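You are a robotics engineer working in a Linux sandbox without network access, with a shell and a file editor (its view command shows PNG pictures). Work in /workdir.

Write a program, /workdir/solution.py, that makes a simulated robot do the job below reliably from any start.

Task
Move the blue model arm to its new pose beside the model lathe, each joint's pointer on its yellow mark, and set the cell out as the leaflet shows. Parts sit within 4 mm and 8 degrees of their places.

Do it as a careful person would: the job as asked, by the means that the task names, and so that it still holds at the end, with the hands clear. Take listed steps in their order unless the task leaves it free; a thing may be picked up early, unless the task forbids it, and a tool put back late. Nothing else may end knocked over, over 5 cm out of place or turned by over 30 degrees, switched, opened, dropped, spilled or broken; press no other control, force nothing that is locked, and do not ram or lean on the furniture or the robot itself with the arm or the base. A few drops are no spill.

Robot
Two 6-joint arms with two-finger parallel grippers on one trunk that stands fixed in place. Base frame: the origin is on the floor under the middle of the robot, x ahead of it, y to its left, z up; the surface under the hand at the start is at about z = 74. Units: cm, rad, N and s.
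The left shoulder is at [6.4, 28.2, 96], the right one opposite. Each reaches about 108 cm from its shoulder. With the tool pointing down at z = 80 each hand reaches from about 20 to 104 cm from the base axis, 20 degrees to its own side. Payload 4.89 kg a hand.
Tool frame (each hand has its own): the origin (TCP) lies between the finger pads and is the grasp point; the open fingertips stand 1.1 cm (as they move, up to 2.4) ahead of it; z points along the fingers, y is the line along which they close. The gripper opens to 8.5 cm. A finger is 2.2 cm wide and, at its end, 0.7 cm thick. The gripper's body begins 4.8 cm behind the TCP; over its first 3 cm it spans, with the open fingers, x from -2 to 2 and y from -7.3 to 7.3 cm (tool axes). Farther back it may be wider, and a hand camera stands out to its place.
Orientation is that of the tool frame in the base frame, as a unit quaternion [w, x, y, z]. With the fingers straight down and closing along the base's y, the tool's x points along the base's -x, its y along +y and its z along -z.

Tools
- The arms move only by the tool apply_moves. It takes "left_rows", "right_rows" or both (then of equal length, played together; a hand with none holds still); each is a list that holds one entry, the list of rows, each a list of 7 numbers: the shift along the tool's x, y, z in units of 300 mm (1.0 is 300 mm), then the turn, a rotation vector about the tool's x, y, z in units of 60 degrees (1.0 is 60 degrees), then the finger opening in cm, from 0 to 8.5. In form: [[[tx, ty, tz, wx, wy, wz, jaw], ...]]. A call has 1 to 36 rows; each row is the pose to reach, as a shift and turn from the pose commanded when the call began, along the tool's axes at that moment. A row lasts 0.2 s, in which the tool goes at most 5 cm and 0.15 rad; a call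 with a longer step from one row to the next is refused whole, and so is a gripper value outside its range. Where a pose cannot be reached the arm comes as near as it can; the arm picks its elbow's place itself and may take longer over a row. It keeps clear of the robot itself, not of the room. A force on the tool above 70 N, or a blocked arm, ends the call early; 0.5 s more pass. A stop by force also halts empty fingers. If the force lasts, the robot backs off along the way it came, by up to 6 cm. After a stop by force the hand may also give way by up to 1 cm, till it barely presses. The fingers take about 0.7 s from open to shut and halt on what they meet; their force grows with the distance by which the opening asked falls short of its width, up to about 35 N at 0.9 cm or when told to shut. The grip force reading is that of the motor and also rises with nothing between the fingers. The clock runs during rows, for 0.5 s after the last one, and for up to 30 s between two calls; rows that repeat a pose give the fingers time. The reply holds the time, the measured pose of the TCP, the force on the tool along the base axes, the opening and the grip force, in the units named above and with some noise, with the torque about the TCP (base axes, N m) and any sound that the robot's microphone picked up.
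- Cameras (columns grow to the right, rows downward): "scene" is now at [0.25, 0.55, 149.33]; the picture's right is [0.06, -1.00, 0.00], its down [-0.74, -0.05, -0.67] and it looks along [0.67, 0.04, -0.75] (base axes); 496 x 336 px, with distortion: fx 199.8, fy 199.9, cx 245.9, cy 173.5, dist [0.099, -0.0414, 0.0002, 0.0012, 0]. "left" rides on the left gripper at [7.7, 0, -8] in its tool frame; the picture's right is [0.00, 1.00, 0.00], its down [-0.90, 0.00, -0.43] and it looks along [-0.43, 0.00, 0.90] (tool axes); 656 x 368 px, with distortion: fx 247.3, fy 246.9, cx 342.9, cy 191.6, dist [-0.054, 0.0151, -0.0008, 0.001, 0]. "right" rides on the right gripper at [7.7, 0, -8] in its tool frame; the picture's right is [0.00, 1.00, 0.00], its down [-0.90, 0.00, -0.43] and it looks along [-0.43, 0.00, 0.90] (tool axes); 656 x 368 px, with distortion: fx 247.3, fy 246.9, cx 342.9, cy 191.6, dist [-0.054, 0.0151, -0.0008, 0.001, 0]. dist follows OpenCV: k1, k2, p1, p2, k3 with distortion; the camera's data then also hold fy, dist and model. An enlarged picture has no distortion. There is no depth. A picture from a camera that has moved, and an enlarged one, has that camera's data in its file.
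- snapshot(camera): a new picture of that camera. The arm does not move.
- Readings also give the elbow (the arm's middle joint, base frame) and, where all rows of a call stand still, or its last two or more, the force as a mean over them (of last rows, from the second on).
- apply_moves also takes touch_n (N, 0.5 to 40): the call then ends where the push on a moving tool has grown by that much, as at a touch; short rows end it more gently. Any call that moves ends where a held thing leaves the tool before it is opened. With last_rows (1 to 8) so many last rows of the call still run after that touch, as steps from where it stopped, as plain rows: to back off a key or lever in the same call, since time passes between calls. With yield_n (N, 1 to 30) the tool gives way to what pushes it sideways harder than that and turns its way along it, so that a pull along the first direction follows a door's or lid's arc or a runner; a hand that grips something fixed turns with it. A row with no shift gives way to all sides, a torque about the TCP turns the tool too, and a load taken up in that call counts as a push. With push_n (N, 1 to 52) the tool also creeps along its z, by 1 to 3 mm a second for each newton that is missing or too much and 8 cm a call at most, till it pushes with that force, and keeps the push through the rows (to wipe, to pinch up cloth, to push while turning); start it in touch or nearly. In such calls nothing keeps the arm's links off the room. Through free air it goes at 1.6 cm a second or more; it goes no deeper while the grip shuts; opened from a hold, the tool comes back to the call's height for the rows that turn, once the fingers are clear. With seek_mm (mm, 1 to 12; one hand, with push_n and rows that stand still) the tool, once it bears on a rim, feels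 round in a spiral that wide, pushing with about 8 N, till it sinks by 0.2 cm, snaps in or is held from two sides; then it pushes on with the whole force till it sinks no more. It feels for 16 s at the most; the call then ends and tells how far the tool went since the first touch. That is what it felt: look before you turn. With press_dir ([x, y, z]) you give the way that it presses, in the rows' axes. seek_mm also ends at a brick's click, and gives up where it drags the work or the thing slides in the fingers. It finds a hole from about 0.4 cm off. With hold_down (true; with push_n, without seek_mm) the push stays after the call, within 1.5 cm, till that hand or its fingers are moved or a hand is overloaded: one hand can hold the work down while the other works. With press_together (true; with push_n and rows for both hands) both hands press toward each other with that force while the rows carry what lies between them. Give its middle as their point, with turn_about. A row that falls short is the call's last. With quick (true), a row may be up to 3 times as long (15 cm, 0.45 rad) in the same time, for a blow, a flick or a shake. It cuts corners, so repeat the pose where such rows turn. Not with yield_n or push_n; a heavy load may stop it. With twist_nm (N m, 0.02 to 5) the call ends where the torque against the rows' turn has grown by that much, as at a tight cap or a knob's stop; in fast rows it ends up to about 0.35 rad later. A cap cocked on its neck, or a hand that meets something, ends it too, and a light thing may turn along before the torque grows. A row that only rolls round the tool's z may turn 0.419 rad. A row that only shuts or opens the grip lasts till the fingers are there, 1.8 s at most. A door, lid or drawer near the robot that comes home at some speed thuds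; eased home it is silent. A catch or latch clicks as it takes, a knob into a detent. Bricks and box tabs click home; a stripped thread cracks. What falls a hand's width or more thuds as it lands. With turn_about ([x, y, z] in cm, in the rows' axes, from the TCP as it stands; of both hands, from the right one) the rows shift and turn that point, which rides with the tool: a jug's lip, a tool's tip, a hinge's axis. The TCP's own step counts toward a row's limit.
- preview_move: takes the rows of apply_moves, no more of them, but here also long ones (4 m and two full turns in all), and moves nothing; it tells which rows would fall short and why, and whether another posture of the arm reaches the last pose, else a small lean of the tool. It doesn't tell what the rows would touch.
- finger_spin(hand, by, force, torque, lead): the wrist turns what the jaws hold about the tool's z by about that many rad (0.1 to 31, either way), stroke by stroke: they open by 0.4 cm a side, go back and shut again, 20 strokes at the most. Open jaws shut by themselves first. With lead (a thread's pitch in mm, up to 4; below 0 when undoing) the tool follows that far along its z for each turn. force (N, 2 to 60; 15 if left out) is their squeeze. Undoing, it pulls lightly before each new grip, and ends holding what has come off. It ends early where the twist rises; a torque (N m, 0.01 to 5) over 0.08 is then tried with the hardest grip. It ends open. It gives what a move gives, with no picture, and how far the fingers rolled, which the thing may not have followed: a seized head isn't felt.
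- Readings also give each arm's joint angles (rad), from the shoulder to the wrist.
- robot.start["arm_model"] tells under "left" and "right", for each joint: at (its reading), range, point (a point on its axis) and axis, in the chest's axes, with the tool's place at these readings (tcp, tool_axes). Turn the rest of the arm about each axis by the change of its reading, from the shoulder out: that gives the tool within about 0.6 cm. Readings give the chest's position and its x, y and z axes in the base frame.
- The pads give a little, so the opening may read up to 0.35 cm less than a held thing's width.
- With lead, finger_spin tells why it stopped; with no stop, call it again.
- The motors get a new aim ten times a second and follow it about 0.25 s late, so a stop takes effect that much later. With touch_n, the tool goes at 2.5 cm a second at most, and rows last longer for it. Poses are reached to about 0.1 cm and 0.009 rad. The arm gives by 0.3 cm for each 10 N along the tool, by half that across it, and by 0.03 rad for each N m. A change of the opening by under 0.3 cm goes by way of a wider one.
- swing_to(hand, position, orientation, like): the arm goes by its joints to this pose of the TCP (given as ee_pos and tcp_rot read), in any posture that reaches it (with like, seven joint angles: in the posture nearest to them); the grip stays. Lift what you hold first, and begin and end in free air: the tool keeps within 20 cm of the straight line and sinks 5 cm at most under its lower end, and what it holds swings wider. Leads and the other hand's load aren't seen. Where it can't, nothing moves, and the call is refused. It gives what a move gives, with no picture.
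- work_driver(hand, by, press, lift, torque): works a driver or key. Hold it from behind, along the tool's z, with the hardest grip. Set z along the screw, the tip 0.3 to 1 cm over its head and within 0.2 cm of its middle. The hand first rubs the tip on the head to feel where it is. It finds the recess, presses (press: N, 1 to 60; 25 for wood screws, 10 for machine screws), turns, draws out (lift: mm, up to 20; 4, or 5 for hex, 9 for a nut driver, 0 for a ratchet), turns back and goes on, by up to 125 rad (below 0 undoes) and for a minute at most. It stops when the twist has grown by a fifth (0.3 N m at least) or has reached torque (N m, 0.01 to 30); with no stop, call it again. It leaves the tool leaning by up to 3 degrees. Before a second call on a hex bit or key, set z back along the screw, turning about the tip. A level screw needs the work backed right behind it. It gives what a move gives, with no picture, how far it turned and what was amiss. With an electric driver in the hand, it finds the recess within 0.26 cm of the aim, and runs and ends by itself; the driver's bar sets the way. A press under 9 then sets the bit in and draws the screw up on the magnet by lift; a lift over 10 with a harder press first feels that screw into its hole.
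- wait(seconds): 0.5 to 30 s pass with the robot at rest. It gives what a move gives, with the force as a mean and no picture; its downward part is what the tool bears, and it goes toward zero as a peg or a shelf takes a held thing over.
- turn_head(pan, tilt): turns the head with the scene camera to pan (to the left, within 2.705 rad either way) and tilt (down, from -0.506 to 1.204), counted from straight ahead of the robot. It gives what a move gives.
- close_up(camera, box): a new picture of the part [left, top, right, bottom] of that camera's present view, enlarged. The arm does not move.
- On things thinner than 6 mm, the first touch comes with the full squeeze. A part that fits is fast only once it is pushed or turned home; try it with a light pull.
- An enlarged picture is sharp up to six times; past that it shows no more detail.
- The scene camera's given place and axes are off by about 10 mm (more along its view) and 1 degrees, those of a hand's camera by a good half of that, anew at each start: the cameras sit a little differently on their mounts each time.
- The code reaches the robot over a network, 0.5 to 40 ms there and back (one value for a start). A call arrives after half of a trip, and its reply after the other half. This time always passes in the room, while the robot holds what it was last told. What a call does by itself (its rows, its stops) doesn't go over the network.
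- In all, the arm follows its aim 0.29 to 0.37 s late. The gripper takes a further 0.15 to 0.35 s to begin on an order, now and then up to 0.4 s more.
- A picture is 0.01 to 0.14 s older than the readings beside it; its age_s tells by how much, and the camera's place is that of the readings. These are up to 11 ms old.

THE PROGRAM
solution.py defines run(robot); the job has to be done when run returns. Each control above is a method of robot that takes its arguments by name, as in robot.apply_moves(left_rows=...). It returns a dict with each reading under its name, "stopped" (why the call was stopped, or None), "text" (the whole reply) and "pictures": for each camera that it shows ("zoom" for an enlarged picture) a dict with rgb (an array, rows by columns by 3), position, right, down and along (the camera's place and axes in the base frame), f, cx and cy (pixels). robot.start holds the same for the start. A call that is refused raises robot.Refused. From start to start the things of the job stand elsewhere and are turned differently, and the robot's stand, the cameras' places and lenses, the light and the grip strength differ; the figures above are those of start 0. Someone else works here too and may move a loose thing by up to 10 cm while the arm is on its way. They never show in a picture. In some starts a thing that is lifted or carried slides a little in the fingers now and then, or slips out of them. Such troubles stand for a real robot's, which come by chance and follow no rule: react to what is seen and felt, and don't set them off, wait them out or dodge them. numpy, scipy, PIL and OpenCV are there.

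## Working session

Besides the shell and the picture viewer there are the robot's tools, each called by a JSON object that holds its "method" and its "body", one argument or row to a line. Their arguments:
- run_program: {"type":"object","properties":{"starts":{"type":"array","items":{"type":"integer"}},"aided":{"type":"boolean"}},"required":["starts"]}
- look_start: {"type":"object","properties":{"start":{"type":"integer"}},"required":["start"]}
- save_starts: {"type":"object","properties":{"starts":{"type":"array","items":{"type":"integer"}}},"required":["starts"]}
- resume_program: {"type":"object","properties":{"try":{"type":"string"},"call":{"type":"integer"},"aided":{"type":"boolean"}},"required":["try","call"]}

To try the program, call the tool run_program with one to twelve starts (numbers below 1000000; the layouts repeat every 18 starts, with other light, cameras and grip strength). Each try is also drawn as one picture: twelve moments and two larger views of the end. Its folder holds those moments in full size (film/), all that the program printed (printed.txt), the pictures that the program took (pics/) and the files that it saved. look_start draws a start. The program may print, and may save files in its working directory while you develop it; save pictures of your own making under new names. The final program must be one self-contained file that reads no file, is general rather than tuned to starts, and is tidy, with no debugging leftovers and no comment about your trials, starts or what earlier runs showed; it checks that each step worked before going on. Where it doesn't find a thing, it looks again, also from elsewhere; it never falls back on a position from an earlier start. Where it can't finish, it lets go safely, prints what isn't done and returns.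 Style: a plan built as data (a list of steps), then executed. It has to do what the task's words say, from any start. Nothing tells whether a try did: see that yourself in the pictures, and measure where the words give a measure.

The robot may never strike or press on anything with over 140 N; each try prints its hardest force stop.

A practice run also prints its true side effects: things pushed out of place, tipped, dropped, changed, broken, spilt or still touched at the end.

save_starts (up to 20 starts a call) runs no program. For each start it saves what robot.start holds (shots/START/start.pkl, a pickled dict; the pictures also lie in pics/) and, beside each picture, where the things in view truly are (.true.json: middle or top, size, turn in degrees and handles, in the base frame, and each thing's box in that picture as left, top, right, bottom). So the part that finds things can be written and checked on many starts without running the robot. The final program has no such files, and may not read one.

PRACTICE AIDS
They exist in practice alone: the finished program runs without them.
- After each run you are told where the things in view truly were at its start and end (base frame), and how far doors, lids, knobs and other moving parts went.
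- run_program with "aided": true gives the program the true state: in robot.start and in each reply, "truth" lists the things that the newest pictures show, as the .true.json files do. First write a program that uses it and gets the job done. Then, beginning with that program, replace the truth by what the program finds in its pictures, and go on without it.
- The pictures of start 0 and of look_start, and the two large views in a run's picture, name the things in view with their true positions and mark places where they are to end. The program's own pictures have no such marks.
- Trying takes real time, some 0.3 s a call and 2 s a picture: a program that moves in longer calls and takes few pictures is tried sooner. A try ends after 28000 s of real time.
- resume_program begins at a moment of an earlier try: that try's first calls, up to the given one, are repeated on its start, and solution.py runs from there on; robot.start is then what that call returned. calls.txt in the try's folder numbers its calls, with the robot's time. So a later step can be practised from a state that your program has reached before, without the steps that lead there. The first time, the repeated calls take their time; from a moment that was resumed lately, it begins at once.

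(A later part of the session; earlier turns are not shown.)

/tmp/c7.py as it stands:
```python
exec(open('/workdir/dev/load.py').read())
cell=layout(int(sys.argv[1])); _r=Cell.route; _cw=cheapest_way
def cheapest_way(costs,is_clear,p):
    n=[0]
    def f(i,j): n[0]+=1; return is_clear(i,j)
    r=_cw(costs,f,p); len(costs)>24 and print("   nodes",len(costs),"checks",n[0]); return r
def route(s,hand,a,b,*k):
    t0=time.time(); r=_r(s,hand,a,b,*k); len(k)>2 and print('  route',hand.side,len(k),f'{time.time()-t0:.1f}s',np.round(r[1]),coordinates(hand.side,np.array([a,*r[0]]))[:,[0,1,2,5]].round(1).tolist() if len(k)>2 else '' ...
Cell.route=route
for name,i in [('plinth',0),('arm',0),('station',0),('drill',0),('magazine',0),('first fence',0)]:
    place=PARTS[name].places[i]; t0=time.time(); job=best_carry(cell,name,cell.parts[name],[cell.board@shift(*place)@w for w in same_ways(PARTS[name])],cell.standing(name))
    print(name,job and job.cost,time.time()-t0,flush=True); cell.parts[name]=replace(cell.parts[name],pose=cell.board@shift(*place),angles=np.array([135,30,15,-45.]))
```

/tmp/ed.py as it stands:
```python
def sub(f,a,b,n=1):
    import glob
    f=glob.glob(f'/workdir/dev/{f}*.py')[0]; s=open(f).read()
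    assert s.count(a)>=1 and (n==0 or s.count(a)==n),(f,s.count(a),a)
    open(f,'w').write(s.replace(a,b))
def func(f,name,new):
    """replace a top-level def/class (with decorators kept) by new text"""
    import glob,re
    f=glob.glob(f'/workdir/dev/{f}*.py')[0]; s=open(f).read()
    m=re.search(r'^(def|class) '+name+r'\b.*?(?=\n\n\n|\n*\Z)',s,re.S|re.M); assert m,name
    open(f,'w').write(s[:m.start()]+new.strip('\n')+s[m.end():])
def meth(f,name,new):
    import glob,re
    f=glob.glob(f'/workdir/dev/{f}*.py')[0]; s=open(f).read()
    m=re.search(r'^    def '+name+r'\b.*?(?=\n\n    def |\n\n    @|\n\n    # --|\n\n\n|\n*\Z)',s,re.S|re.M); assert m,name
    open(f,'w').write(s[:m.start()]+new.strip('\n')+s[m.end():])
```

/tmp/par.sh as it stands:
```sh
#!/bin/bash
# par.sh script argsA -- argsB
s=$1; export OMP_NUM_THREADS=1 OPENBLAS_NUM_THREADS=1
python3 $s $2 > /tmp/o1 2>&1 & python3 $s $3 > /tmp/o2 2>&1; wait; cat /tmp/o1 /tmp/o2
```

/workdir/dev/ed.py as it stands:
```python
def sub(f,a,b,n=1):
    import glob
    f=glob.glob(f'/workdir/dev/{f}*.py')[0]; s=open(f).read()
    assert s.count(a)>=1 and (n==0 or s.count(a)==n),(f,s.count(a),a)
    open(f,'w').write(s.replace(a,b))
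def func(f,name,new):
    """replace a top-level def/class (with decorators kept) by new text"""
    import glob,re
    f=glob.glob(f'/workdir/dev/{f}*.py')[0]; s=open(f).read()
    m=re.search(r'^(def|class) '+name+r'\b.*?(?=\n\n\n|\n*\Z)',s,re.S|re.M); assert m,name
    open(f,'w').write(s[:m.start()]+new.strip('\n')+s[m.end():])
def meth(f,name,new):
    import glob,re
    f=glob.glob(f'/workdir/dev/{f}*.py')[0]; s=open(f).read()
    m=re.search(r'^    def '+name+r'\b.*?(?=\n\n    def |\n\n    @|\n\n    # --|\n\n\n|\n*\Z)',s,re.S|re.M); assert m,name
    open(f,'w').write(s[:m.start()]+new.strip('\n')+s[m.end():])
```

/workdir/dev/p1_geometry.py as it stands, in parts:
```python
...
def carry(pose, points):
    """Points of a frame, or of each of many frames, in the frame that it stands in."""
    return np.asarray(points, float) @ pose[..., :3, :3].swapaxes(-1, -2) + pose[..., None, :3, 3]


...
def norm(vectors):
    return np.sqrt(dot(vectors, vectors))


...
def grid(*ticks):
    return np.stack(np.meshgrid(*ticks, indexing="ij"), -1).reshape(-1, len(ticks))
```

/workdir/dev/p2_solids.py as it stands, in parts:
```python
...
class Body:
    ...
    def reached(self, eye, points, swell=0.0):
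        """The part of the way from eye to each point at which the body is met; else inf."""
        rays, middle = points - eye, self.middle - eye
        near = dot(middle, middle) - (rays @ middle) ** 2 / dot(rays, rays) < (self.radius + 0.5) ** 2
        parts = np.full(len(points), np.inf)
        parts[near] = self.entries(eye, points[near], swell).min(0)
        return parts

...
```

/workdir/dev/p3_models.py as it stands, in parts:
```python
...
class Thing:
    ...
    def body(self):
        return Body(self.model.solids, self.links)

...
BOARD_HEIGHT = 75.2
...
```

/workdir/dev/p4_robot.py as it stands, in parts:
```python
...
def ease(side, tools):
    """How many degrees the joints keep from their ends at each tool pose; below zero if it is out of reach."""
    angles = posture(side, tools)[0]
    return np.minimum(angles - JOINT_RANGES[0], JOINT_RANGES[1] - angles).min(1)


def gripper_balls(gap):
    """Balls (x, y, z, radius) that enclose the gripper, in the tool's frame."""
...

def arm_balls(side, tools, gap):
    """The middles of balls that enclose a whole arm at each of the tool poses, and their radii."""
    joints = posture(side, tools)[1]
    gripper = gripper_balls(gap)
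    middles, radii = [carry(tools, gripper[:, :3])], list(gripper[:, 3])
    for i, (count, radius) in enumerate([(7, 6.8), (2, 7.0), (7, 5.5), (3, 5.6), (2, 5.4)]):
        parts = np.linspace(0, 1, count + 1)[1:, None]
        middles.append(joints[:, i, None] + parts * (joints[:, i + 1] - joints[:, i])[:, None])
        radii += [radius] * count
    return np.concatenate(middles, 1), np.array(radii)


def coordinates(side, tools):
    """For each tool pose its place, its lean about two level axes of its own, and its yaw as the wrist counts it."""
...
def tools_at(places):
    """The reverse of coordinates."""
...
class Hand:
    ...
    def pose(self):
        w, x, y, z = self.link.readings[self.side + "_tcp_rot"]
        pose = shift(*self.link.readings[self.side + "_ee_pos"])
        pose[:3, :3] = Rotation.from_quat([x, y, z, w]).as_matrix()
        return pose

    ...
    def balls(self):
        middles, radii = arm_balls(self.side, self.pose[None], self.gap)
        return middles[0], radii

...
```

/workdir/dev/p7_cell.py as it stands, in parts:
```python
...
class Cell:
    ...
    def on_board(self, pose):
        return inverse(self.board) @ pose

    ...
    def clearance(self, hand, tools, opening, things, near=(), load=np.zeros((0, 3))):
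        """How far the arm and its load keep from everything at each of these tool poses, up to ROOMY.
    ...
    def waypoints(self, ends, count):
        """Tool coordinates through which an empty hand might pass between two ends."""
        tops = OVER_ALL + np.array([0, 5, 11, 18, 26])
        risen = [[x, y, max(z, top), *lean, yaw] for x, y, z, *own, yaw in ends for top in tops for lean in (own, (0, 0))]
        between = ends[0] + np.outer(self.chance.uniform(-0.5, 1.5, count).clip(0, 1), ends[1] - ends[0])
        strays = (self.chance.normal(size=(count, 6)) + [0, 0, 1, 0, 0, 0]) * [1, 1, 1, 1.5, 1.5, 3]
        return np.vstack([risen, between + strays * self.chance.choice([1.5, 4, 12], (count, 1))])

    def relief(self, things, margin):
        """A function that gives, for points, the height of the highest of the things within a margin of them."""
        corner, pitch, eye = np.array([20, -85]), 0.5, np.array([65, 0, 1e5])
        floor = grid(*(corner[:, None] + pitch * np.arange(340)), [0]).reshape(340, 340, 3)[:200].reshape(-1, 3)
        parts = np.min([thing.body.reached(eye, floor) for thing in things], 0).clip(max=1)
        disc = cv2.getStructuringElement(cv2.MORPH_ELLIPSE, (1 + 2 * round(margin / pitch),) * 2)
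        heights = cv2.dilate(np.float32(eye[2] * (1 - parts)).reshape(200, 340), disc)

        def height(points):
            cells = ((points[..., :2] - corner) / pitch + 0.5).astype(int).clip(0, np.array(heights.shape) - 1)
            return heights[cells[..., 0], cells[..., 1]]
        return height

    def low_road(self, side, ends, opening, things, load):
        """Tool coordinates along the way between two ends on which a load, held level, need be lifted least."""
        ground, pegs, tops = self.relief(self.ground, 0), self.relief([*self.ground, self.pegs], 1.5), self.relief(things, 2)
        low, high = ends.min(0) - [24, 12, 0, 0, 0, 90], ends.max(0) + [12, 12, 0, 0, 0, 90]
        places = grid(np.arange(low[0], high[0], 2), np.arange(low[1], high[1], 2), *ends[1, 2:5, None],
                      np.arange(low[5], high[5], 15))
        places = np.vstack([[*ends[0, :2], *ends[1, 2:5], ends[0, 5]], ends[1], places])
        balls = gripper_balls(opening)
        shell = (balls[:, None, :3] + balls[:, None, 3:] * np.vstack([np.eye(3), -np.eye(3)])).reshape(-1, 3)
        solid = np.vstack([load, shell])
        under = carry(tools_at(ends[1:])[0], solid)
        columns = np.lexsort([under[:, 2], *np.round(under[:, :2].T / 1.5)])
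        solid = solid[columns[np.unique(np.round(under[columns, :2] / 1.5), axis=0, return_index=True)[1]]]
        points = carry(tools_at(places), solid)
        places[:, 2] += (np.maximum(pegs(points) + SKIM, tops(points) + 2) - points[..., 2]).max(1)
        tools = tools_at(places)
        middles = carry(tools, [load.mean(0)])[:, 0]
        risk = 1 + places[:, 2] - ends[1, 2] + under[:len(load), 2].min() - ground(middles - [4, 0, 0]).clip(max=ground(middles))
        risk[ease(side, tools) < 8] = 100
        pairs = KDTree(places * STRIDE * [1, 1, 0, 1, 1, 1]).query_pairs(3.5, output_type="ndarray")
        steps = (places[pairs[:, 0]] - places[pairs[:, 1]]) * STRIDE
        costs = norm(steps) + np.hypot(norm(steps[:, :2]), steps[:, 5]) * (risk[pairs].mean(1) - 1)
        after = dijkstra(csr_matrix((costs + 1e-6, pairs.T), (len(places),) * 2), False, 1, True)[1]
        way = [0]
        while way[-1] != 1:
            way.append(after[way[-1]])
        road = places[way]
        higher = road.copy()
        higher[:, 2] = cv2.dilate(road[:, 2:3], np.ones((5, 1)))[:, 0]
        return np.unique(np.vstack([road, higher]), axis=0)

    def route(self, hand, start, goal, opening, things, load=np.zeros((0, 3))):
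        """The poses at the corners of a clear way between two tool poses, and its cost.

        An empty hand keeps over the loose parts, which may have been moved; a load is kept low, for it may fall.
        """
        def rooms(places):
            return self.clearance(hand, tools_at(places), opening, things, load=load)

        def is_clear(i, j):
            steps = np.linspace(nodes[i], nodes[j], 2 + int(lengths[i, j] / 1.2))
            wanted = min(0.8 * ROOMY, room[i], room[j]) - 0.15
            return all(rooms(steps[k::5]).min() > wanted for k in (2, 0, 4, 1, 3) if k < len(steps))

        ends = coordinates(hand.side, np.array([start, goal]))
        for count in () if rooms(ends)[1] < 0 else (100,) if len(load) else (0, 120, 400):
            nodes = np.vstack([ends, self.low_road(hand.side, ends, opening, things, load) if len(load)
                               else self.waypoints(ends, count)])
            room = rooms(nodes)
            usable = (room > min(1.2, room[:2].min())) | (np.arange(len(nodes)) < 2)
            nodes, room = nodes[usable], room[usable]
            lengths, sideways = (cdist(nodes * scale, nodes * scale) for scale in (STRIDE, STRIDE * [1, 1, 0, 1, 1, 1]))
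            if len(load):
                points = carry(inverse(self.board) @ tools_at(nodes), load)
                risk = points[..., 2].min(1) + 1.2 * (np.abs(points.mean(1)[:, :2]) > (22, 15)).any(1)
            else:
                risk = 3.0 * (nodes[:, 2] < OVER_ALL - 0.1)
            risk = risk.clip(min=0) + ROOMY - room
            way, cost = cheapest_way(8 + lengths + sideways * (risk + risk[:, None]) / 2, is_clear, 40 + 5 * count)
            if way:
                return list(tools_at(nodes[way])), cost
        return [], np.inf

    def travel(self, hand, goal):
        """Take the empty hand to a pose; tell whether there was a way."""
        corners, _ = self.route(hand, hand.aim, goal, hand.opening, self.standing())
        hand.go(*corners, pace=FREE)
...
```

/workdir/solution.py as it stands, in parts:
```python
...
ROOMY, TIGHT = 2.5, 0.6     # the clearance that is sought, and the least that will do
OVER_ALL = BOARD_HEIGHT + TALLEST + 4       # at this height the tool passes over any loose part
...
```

```bash
cd /workdir; cat > /tmp/e1.py <<'EOF'
exec(open('/workdir/dev/ed.py').read())
meth('p7','relief','''
    def relief(self, things, margin):
        """A function that gives, for points, the height of the highest of the things within a margin of them."""
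        corner, size, pitch, eye = np.array([20, -85]), np.array([200, 340]), 0.5, np.array([65, 0, 1e5])
        floor = grid(*[start + pitch * np.arange(count) for start, count in zip(corner, size)], [0])
        parts = np.min([thing.body.reached(eye, floor) for thing in things], 0).clip(max=1)
        disc = cv2.getStructuringElement(cv2.MORPH_ELLIPSE, (1 + 2 * round(margin / pitch),) * 2)
        heights = cv2.dilate(np.float32(eye[2] * (1 - parts)).reshape(size), disc)

        def height(points):
            cells = ((points[..., :2] - corner) / pitch + 0.5).astype(int).clip(0, size - 1)
            return heights[cells[..., 0], cells[..., 1]]
        return height
''')
meth('p7','low_road','''
    def low_road(self, side, ends, opening, things, load):
        """Tool coordinates along the way between two ends on which a load, held level, need be lifted least."""
        low, high = ends.min(0) - [24, 12, 0, 0, 0, 90], ends.max(0) + [12, 12, 0, 0, 0, 90]
        places = grid(np.arange(low[0], high[0], 2), np.arange(low[1], high[1], 2), [0], *ends[1, 3:5, None],
                      np.arange(low[5], high[5], 15))
        places = np.vstack([[[x, y, 0, *ends[1, 3:5], yaw] for x, y, *_, yaw in ends], places])
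        tools = tools_at(places)
        hull = underside(tools[0], np.vstack([load, skin_of_balls(gripper_balls(opening))]))
        points = carry(tools, hull)
        floor = np.maximum(self.relief([*self.ground, self.pegs], 1.5)(points) + SKIM, self.relief(things, 2.5)(points) + 2)
        places[:, 2] = (floor - points[..., 2]).max(1)
        foot = carry(tools, [load.mean(0)])[:, 0] - [EDGE, 0, 0]
        fall = places[:, 2] + points[..., 2].min(1) - self.relief(self.ground, 0)(foot).clip(max=BOARD_HEIGHT)
        fall[ease(side, tools_at(places)) < 8] = 100
        pairs = KDTree(places * STRIDE * [1, 1, 0, 1, 1, 1]).query_pairs(3.5, output_type="ndarray")
        steps = (places[pairs[:, 0]] - places[pairs[:, 1]]) * STRIDE
        costs = norm(steps) + norm(steps[:, [0, 1, 5]]) * fall[pairs].mean(1) + 1e-6
        after = dijkstra(csr_matrix((costs, pairs.T), (len(places),) * 2), False, 1, True)[1]
        way = [0]
        while way[-1] != 1:
            way.append(after[way[-1]])
        road, higher = places[way], places[way]
        higher[:, 2] = cv2.dilate(road[:, 2:3], np.ones((5, 1)))[:, 0]
        return np.unique(np.vstack([road, higher]), axis=0)
''')
sub('p7','''        foot = carry(tools, [load.mean(0)])[:, 0] - [EDGE, 0, 0]
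        fall = places[:, 2] + points[..., 2].min(1) - self.relief(self.ground, 0)(foot).clip(max=BOARD_HEIGHT)
        fall[ease(side, tools_at(places)) < 8] = 100
''','''        fall = self.fall(tools_at(places), hull, load.mean(0))
        fall[ease(side, tools_at(places)) < 8] = 100
''')
sub('p7','''    def low_road(''','''    def fall(self, tools, load, middle):
        """How far a load would fall from each of these tool poses."""
        x, y, _ = carry(self.on_board(tools), [middle])[:, 0].T
        ground = np.where((np.abs(x) < 22) & (np.abs(y) < 15), 0, np.where((np.abs(x) < 60) & (y > -18), -1.2, -75))
        return (carry(self.on_board(tools), load)[..., 2].min(1) - ground).clip(min=0)

    def low_road(''')
meth('p7','route','''
    def route(self, hand, start, goal, opening, things, load=np.zeros((0, 3))):
        """The poses at the corners of a clear way between two tool poses, and its cost.

        An empty hand keeps over the loose parts, which may have been moved; a load is kept low, for it may fall.
        """
        def rooms(places):
            return self.clearance(hand, tools_at(places), opening, things, load=load)

        def is_clear(i, j):
            steps = np.linspace(nodes[i], nodes[j], 2 + int(lengths[i, j] / 1.2))
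            wanted = min(1.6, 0.8 * room[i], 0.8 * room[j], room[i], room[j]) - 0.05
            return all(rooms(steps[k::5]).min() > wanted for k in (2, 0, 4, 1, 3) if k < len(steps))

        ends = coordinates(hand.side, np.array([start, goal]))
        if rooms(ends)[1] < 0:
            return [], np.inf
        if len(load):
            road = self.low_road(hand.side, ends, opening, things, load)
            choices = [road, np.vstack([road, *[road[::3] + [0, 0, rise, 0, 0, 0] for rise in (3, 9)]])]
        else:
            choices = [self.waypoints(ends, count) for count in (0, 120, 400)]
        for nodes in choices:
            nodes = np.vstack([ends, nodes])
            room = rooms(nodes)
            usable = (room > min(1.2, room[:2].min())) | (np.arange(len(nodes)) < 2)
            nodes, room = nodes[usable], room[usable]
            lengths, sideways = (cdist(nodes * scale, nodes * scale) for scale in (STRIDE, STRIDE * [1, 1, 0, 1, 1, 1]))
            risk = self.fall(tools_at(nodes), load, load.mean(0)) if len(load) else 3 * (nodes[:, 2] < OVER_ALL - 0.1)
            risk = risk + (ROOMY - room) / 2
            way, cost = cheapest_way(8 + lengths + sideways * (risk + risk[:, None]) / 2, is_clear, 900)
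            if way:
                return list(tools_at(nodes[way])), cost
        return [], np.inf
''')
sub('p4','def arm_balls(','''def skin_of_balls(balls):
    ways = grid(*[[-1, 0, 1]] * 3)
    ways = ways[ways.any(1)]
    return (balls[:, None, :3] + balls[:, None, 3:] * ways / norm(ways)[:, None]).reshape(-1, 3)


def underside(pose, points):
    """Those of a frame's points that are the lowest in their columns, with the frame at this pose."""
    columns = np.round(carry(pose, points)[:, :2] / 1.2)
    order = np.argsort(carry(pose, points)[:, 2])
    return points[order[np.unique(columns[order], axis=0, return_index=True)[1]]]


def arm_balls(''')
EOF
python3 /tmp/e1.py; timeout 100 python3 /tmp/c7.py 0 | cut -c1-230 | tail -14; timeout 450 /tmp/par.sh /tmp/b1.py "0 1 2 3 4 5 6 7 8" "9 10 11 12 13 14 15 16 17"; cat /tmp/o1 /tmp/o2; pkill -f b1.py
```

```text
magazine 0.5399080901864921 1.225407600402832
   nodes 45 checks 276
  route left 3 1.5s 253.0 [[59.6, 35.9, 84.8, 2.0], [52.0, 26.5, 87.1, -15.0], [48.0, 14.5, 86.0, -90.0], [48.0, -5.5, 86.0, -60.0], [54.0, -15.5, 87.1, -15.0], [56.0, -15.5, 87.1, 0.0]]
   nodes 45 checks 374
  route left 3 1.4s 243.0 [[57.6, 35.8, 84.8, 2.0], [50.0, 26.5, 87.1, -15.0], [46.0, 16.5, 86.0, -75.0], [46.0, -1.5, 86.0, -60.0], [52.0, -15.5, 87.1, -15.0], [54.0, -15.5, 87.1, 0.0]]
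   nodes 49 checks 488
  route left 3 2.2s 290.0 [[59.6, 35.9, 84.8, 2.0], [52.0, 26.5, 87.1, -15.0], [50.0, 18.5, 86.0, -90.0], [48.0, 10.5, 86.0, -105.0], [48.0, -7.5, 86.0, -90.0], [50.0, -13.5, 86.0, -120.0], [50.0, -15.5, 87.1, -165.0], [54.0, -17.
   nodes 47 checks 350
  route left 3 1.7s 260.0 [[61.6, 36.0, 84.8, 2.0], [52.0, 24.5, 87.1, -15.0], [50.0, 16.5, 86.0, -90.0], [46.0, -1.5, 86.0, -105.0], [46.0, -13.5, 86.0, -135.0], [50.0, -17.5, 87.1, -165.0], [54.0, -15.5, 87.1, -180.0]]
   nodes 45 checks 276
  route left 3 1.3s 253.0 [[59.6, 35.9, 84.8, 2.0], [52.0, 26.5, 87.1, -15.0], [48.0, 14.5, 86.0, -90.0], [48.0, -5.5, 86.0, -60.0], [54.0, -15.5, 87.1, -15.0], [56.0, -15.5, 87.1, 0.0]]
   nodes 44 checks 345
  route left 3 1.5s 240.0 [[57.6, 35.8, 84.8, 2.0], [50.0, 26.5, 87.1, -15.0], [48.0, 20.5, 86.0, -45.0], [46.0, 16.5, 86.0, -75.0], [46.0, 8.5, 86.0, -75.0], [48.0, -5.5, 86.0, -60.0], [52.0, -11.5, 87.1, -45.0], [54.0, -15.5, 87
first fence 2.035035221177257 9.88968014717102
0 [64  5] pliL6:-0.5 armL0:-1.5 hold0:2.5 0/2 4/2 2/2 1/5 staR0:-0.9 driR0:-1.0 magL4:0.5 firL3:2.0 secL0:-2.1 16s
1 [64 -5] pliR0:-0.5 armR1:-1.5 hold0:2.5 0/2 2/2 1/5 staR2:0.5 driR0:-0.8 magL7:-0.3 firL3:2.9 secL0:-2.5 38s
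2 [ 74 -10] pliR6:-0.8 armR0:-0.9 hold0:2.5 0/2 0/2 2/2 1/5 staR0:-1.3 driR0:-1.6 magL1:1.1 firL4:3.1 secL0:-2.2 16s
3 [64 10] pliL0:-1.2 armL0:0.4 hold0:2.5 0/2 2/2 3/5 staR0:-1.7 driR0:-1.8 magL10:0.4 firL0:1.5 secL0:-2.0 25s
4 [64  0] pliL3:-0.7 armL0:-1.2 hold0:2.5 0/2 2/2 1/5 staR0:-1.3 driR0:-2.1 magL1:0.1 secL0:1.8 firL0:-2.2 22s
5 [ 74 -10] pliR0:-1.0 armL3:-1.6>(-11,-2) armR0:-1.6 hold0:2.5 0/2 2/2 1/5 staR1:1.4 driR0:-1.8 magR7:-0.5 firL4:3.4 secL0:-2.1 38s
6 [59 -5] pliR0:-1.2 armL1:3.3 hold0:2.5 0/2 2/2 1/5 staR1:2.2 driR3:-2.7>(29,10) driR0:-1.8 magL4:-0.4 firL3:2.0 secL0:-2.1 35s
7 [69 -5] pliR7:-0.3 armL0:0.3 hold0:2.5 0/2 2/2 1/5 staR0:-1.6 driR3:-2.6>(29,10) driR0:-1.8 magL3:1.5 firL0:1.9 secL0:-1.8 54s
8 [64  5] pliL0:-1.2 armR23:6.6 hold0:2.5 0/2 2/2 1/5 staL0:-1.9 driR0:-1.9 magL7:0.4 firL0:1.6 secL0:-2.1 48s
9 [64  5] armL0:-2.8>(-1,-2) pliR9:-0.3 armL0:-2.1 hold0:2.5 0/2 2/2 1/5 staR0:-1.8 driR3:-0.7 magL4:-0.6 firL3:2.1 secL0:-2.1 22s
10 [69 10] pliR3:-1.0 armL0:-0.6 hold0:2.5 0/2 2/2 3/5 staL0:-1.1 driR0:-2.1 magL4:-0.9 secL3:2.0 firL0:-2.3 22s
11 [59 10] pliL0:0.1 armR113:0.3 hold0:2.5 0/2 2/2 1/5 staL0:-1.8 driR0:-1.9 magL7:1.0 firL3:2.1 secL0:-2.4 30s
12 [69 -5] pliR1:-0.6 armR0:0.1 hold0:2.5 0/2 2/2 1/5 staR0:-1.7 driR0:-1.6 magL1:-0.5 firL3:2.7 secL0:-2.3 31s
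13 [59  5] pliL3:-1.3 armL1:-0.8 hold0:2.5 0/2 2/2 1/5 staR0:-1.6 driR3:-0.6 magL7:-0.4 firL3:2.2 secL0:-2.3 36s
14 [79  0] pliR3:1.0 armR59:-0.7>(-1,-2) armR2:-0.4 hold0:2.5 0/2 2/2 7/5 staR0:-1.5 driR0:-2.3 magL1:-0.0 secL3:2.1 firL0:-1.9 54s
15 [64  5] pliL0:-1.2 armL15:0.8 hold0:2.5 0/2 2/2 1/5 staR0:-1.8 driR0:-1.9 magL10:-0.5 firL0:3.0 secL0:-2.3 39s
16 [64  0] armL0:-2.6>(-1,-2) pliL9:-0.4 armL0:-2.1 hold0:2.5 0/2 2/2 1/5 staR8:-0.1 driR0:-0.8 magL1:0.2 firL0:1.9 secL0:-1.8 27s
17 [69 10] pliR7:0.1 armL1:-1.1 hold0:2.5 0/2 1/2 2/2 3/5 staL0:-1.7 driR0:-1.7 magL1:-1.0 firL3:1.9 secL0:-2.3 17s
0 [64  5] pliL6:-0.5 armL0:-1.5 hold0:2.5 0/2 4/2 2/2 1/5 staR0:-0.9 driR0:-1.0 magL4:0.5 firL3:2.0 secL0:-2.1 16s
1 [64 -5] pliR0:-0.5 armR1:-1.5 hold0:2.5 0/2 2/2 1/5 staR2:0.5 driR0:-0.8 magL7:-0.3 firL3:2.9 secL0:-2.5 38s
2 [ 74 -10] pliR6:-0.8 armR0:-0.9 hold0:2.5 0/2 0/2 2/2 1/5 staR0:-1.3 driR0:-1.6 magL1:1.1 firL4:3.1 secL0:-2.2 16s
3 [64 10] pliL0:-1.2 armL0:0.4 hold0:2.5 0/2 2/2 3/5 staR0:-1.7 driR0:-1.8 magL10:0.4 firL0:1.5 secL0:-2.0 25s
4 [64  0] pliL3:-0.7 armL0:-1.2 hold0:2.5 0/2 2/2 1/5 staR0:-1.3 driR0:-2.1 magL1:0.1 secL0:1.8 firL0:-2.2 22s
5 [ 74 -10] pliR0:-1.0 armL3:-1.6>(-11,-2) armR0:-1.6 hold0:2.5 0/2 2/2 1/5 staR1:1.4 driR0:-1.8 magR7:-0.5 firL4:3.4 secL0:-2.1 38s
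6 [59 -5] pliR0:-1.2 armL1:3.3 hold0:2.5 0/2 2/2 1/5 staR1:2.2 driR3:-2.7>(29,10) driR0:-1.8 magL4:-0.4 firL3:2.0 secL0:-2.1 35s
7 [69 -5] pliR7:-0.3 armL0:0.3 hold0:2.5 0/2 2/2 1/5 staR0:-1.6 driR3:-2.6>(29,10) driR0:-1.8 magL3:1.5 firL0:1.9 secL0:-1.8 54s
8 [64  5] pliL0:-1.2 armR23:6.6 hold0:2.5 0/2 2/2 1/5 staL0:-1.9 driR0:-1.9 magL7:0.4 firL0:1.6 secL0:-2.1 48s
9 [64  5] armL0:-2.8>(-1,-2) pliR9:-0.3 armL0:-2.1 hold0:2.5 0/2 2/2 1/5 staR0:-1.8 driR3:-0.7 magL4:-0.6 firL3:2.1 secL0:-2.1 22s
10 [69 10] pliR3:-1.0 armL0:-0.6 hold0:2.5 0/2 2/2 3/5 staL0:-1.1 driR0:-2.1 magL4:-0.9 secL3:2.0 firL0:-2.3 22s
11 [59 10] pliL0:0.1 armR113:0.3 hold0:2.5 0/2 2/2 1/5 staL0:-1.8 driR0:-1.9 magL7:1.0 firL3:2.1 secL0:-2.4 30s
12 [69 -5] pliR1:-0.6 armR0:0.1 hold0:2.5 0/2 2/2 1/5 staR0:-1.7 driR0:-1.6 magL1:-0.5 firL3:2.7 secL0:-2.3 31s
13 [59  5] pliL3:-1.3 armL1:-0.8 hold0:2.5 0/2 2/2 1/5 staR0:-1.6 driR3:-0.6 magL7:-0.4 firL3:2.2 secL0:-2.3 36s
14 [79  0] pliR3:1.0 armR59:-0.7>(-1,-2) armR2:-0.4 hold0:2.5 0/2 2/2 7/5 staR0:-1.5 driR0:-2.3 magL1:-0.0 secL3:2.1 firL0:-1.9 54s
15 [64  5] pliL0:-1.2 armL15:0.8 hold0:2.5 0/2 2/2 1/5 staR0:-1.8 driR0:-1.9 magL10:-0.5 firL0:3.0 secL0:-2.3 39s
16 [64  0] armL0:-2.6>(-1,-2) pliL9:-0.4 armL0:-2.1 hold0:2.5 0/2 2/2 1/5 staR8:-0.1 driR0:-0.8 magL1:0.2 firL0:1.9 secL0:-1.8 27s
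17 [69 10] pliR7:0.1 armL1:-1.1 hold0:2.5 0/2 1/2 2/2 3/5 staL0:-1.7 driR0:-1.7 magL1:-1.0 firL3:1.9 secL0:-2.3 17s
```

```bash
cd /workdir; ls; ls dev; wc -l dev/p*.py; cat build.sh
```

```text
__pycache__
build.sh
dev
pics
runs
shots
solution.py
start0
dbg.py
ed.py
fitcore.py
lg.sh
load.py
mont.py
p1_geometry.py
p2_solids.py
p3_models.py
p4_robot.py
p5_vision.py
p6_finding.py
p7_cell.py
p8_watch.py
p9_job.py
rect.py
resume.py
tail.py
x1.py
x2.py
x2lib.py
x3.py
xlib.py
zm.py
  103 dev/p1_geometry.py
  116 dev/p2_solids.py
  189 dev/p3_models.py
  194 dev/p4_robot.py
  227 dev/p5_vision.py
  151 dev/p6_finding.py
  225 dev/p7_cell.py
  180 dev/p8_watch.py
  405 dev/p9_job.py
 1790 total
#!/bin/bash
# ./build.sh [extra dev files]  -> solution.py
cd /workdir; cat dev/p[0-9]_*.py "$@" > solution.py; python3 -m py_compile solution.py && wc -l solution.py
```

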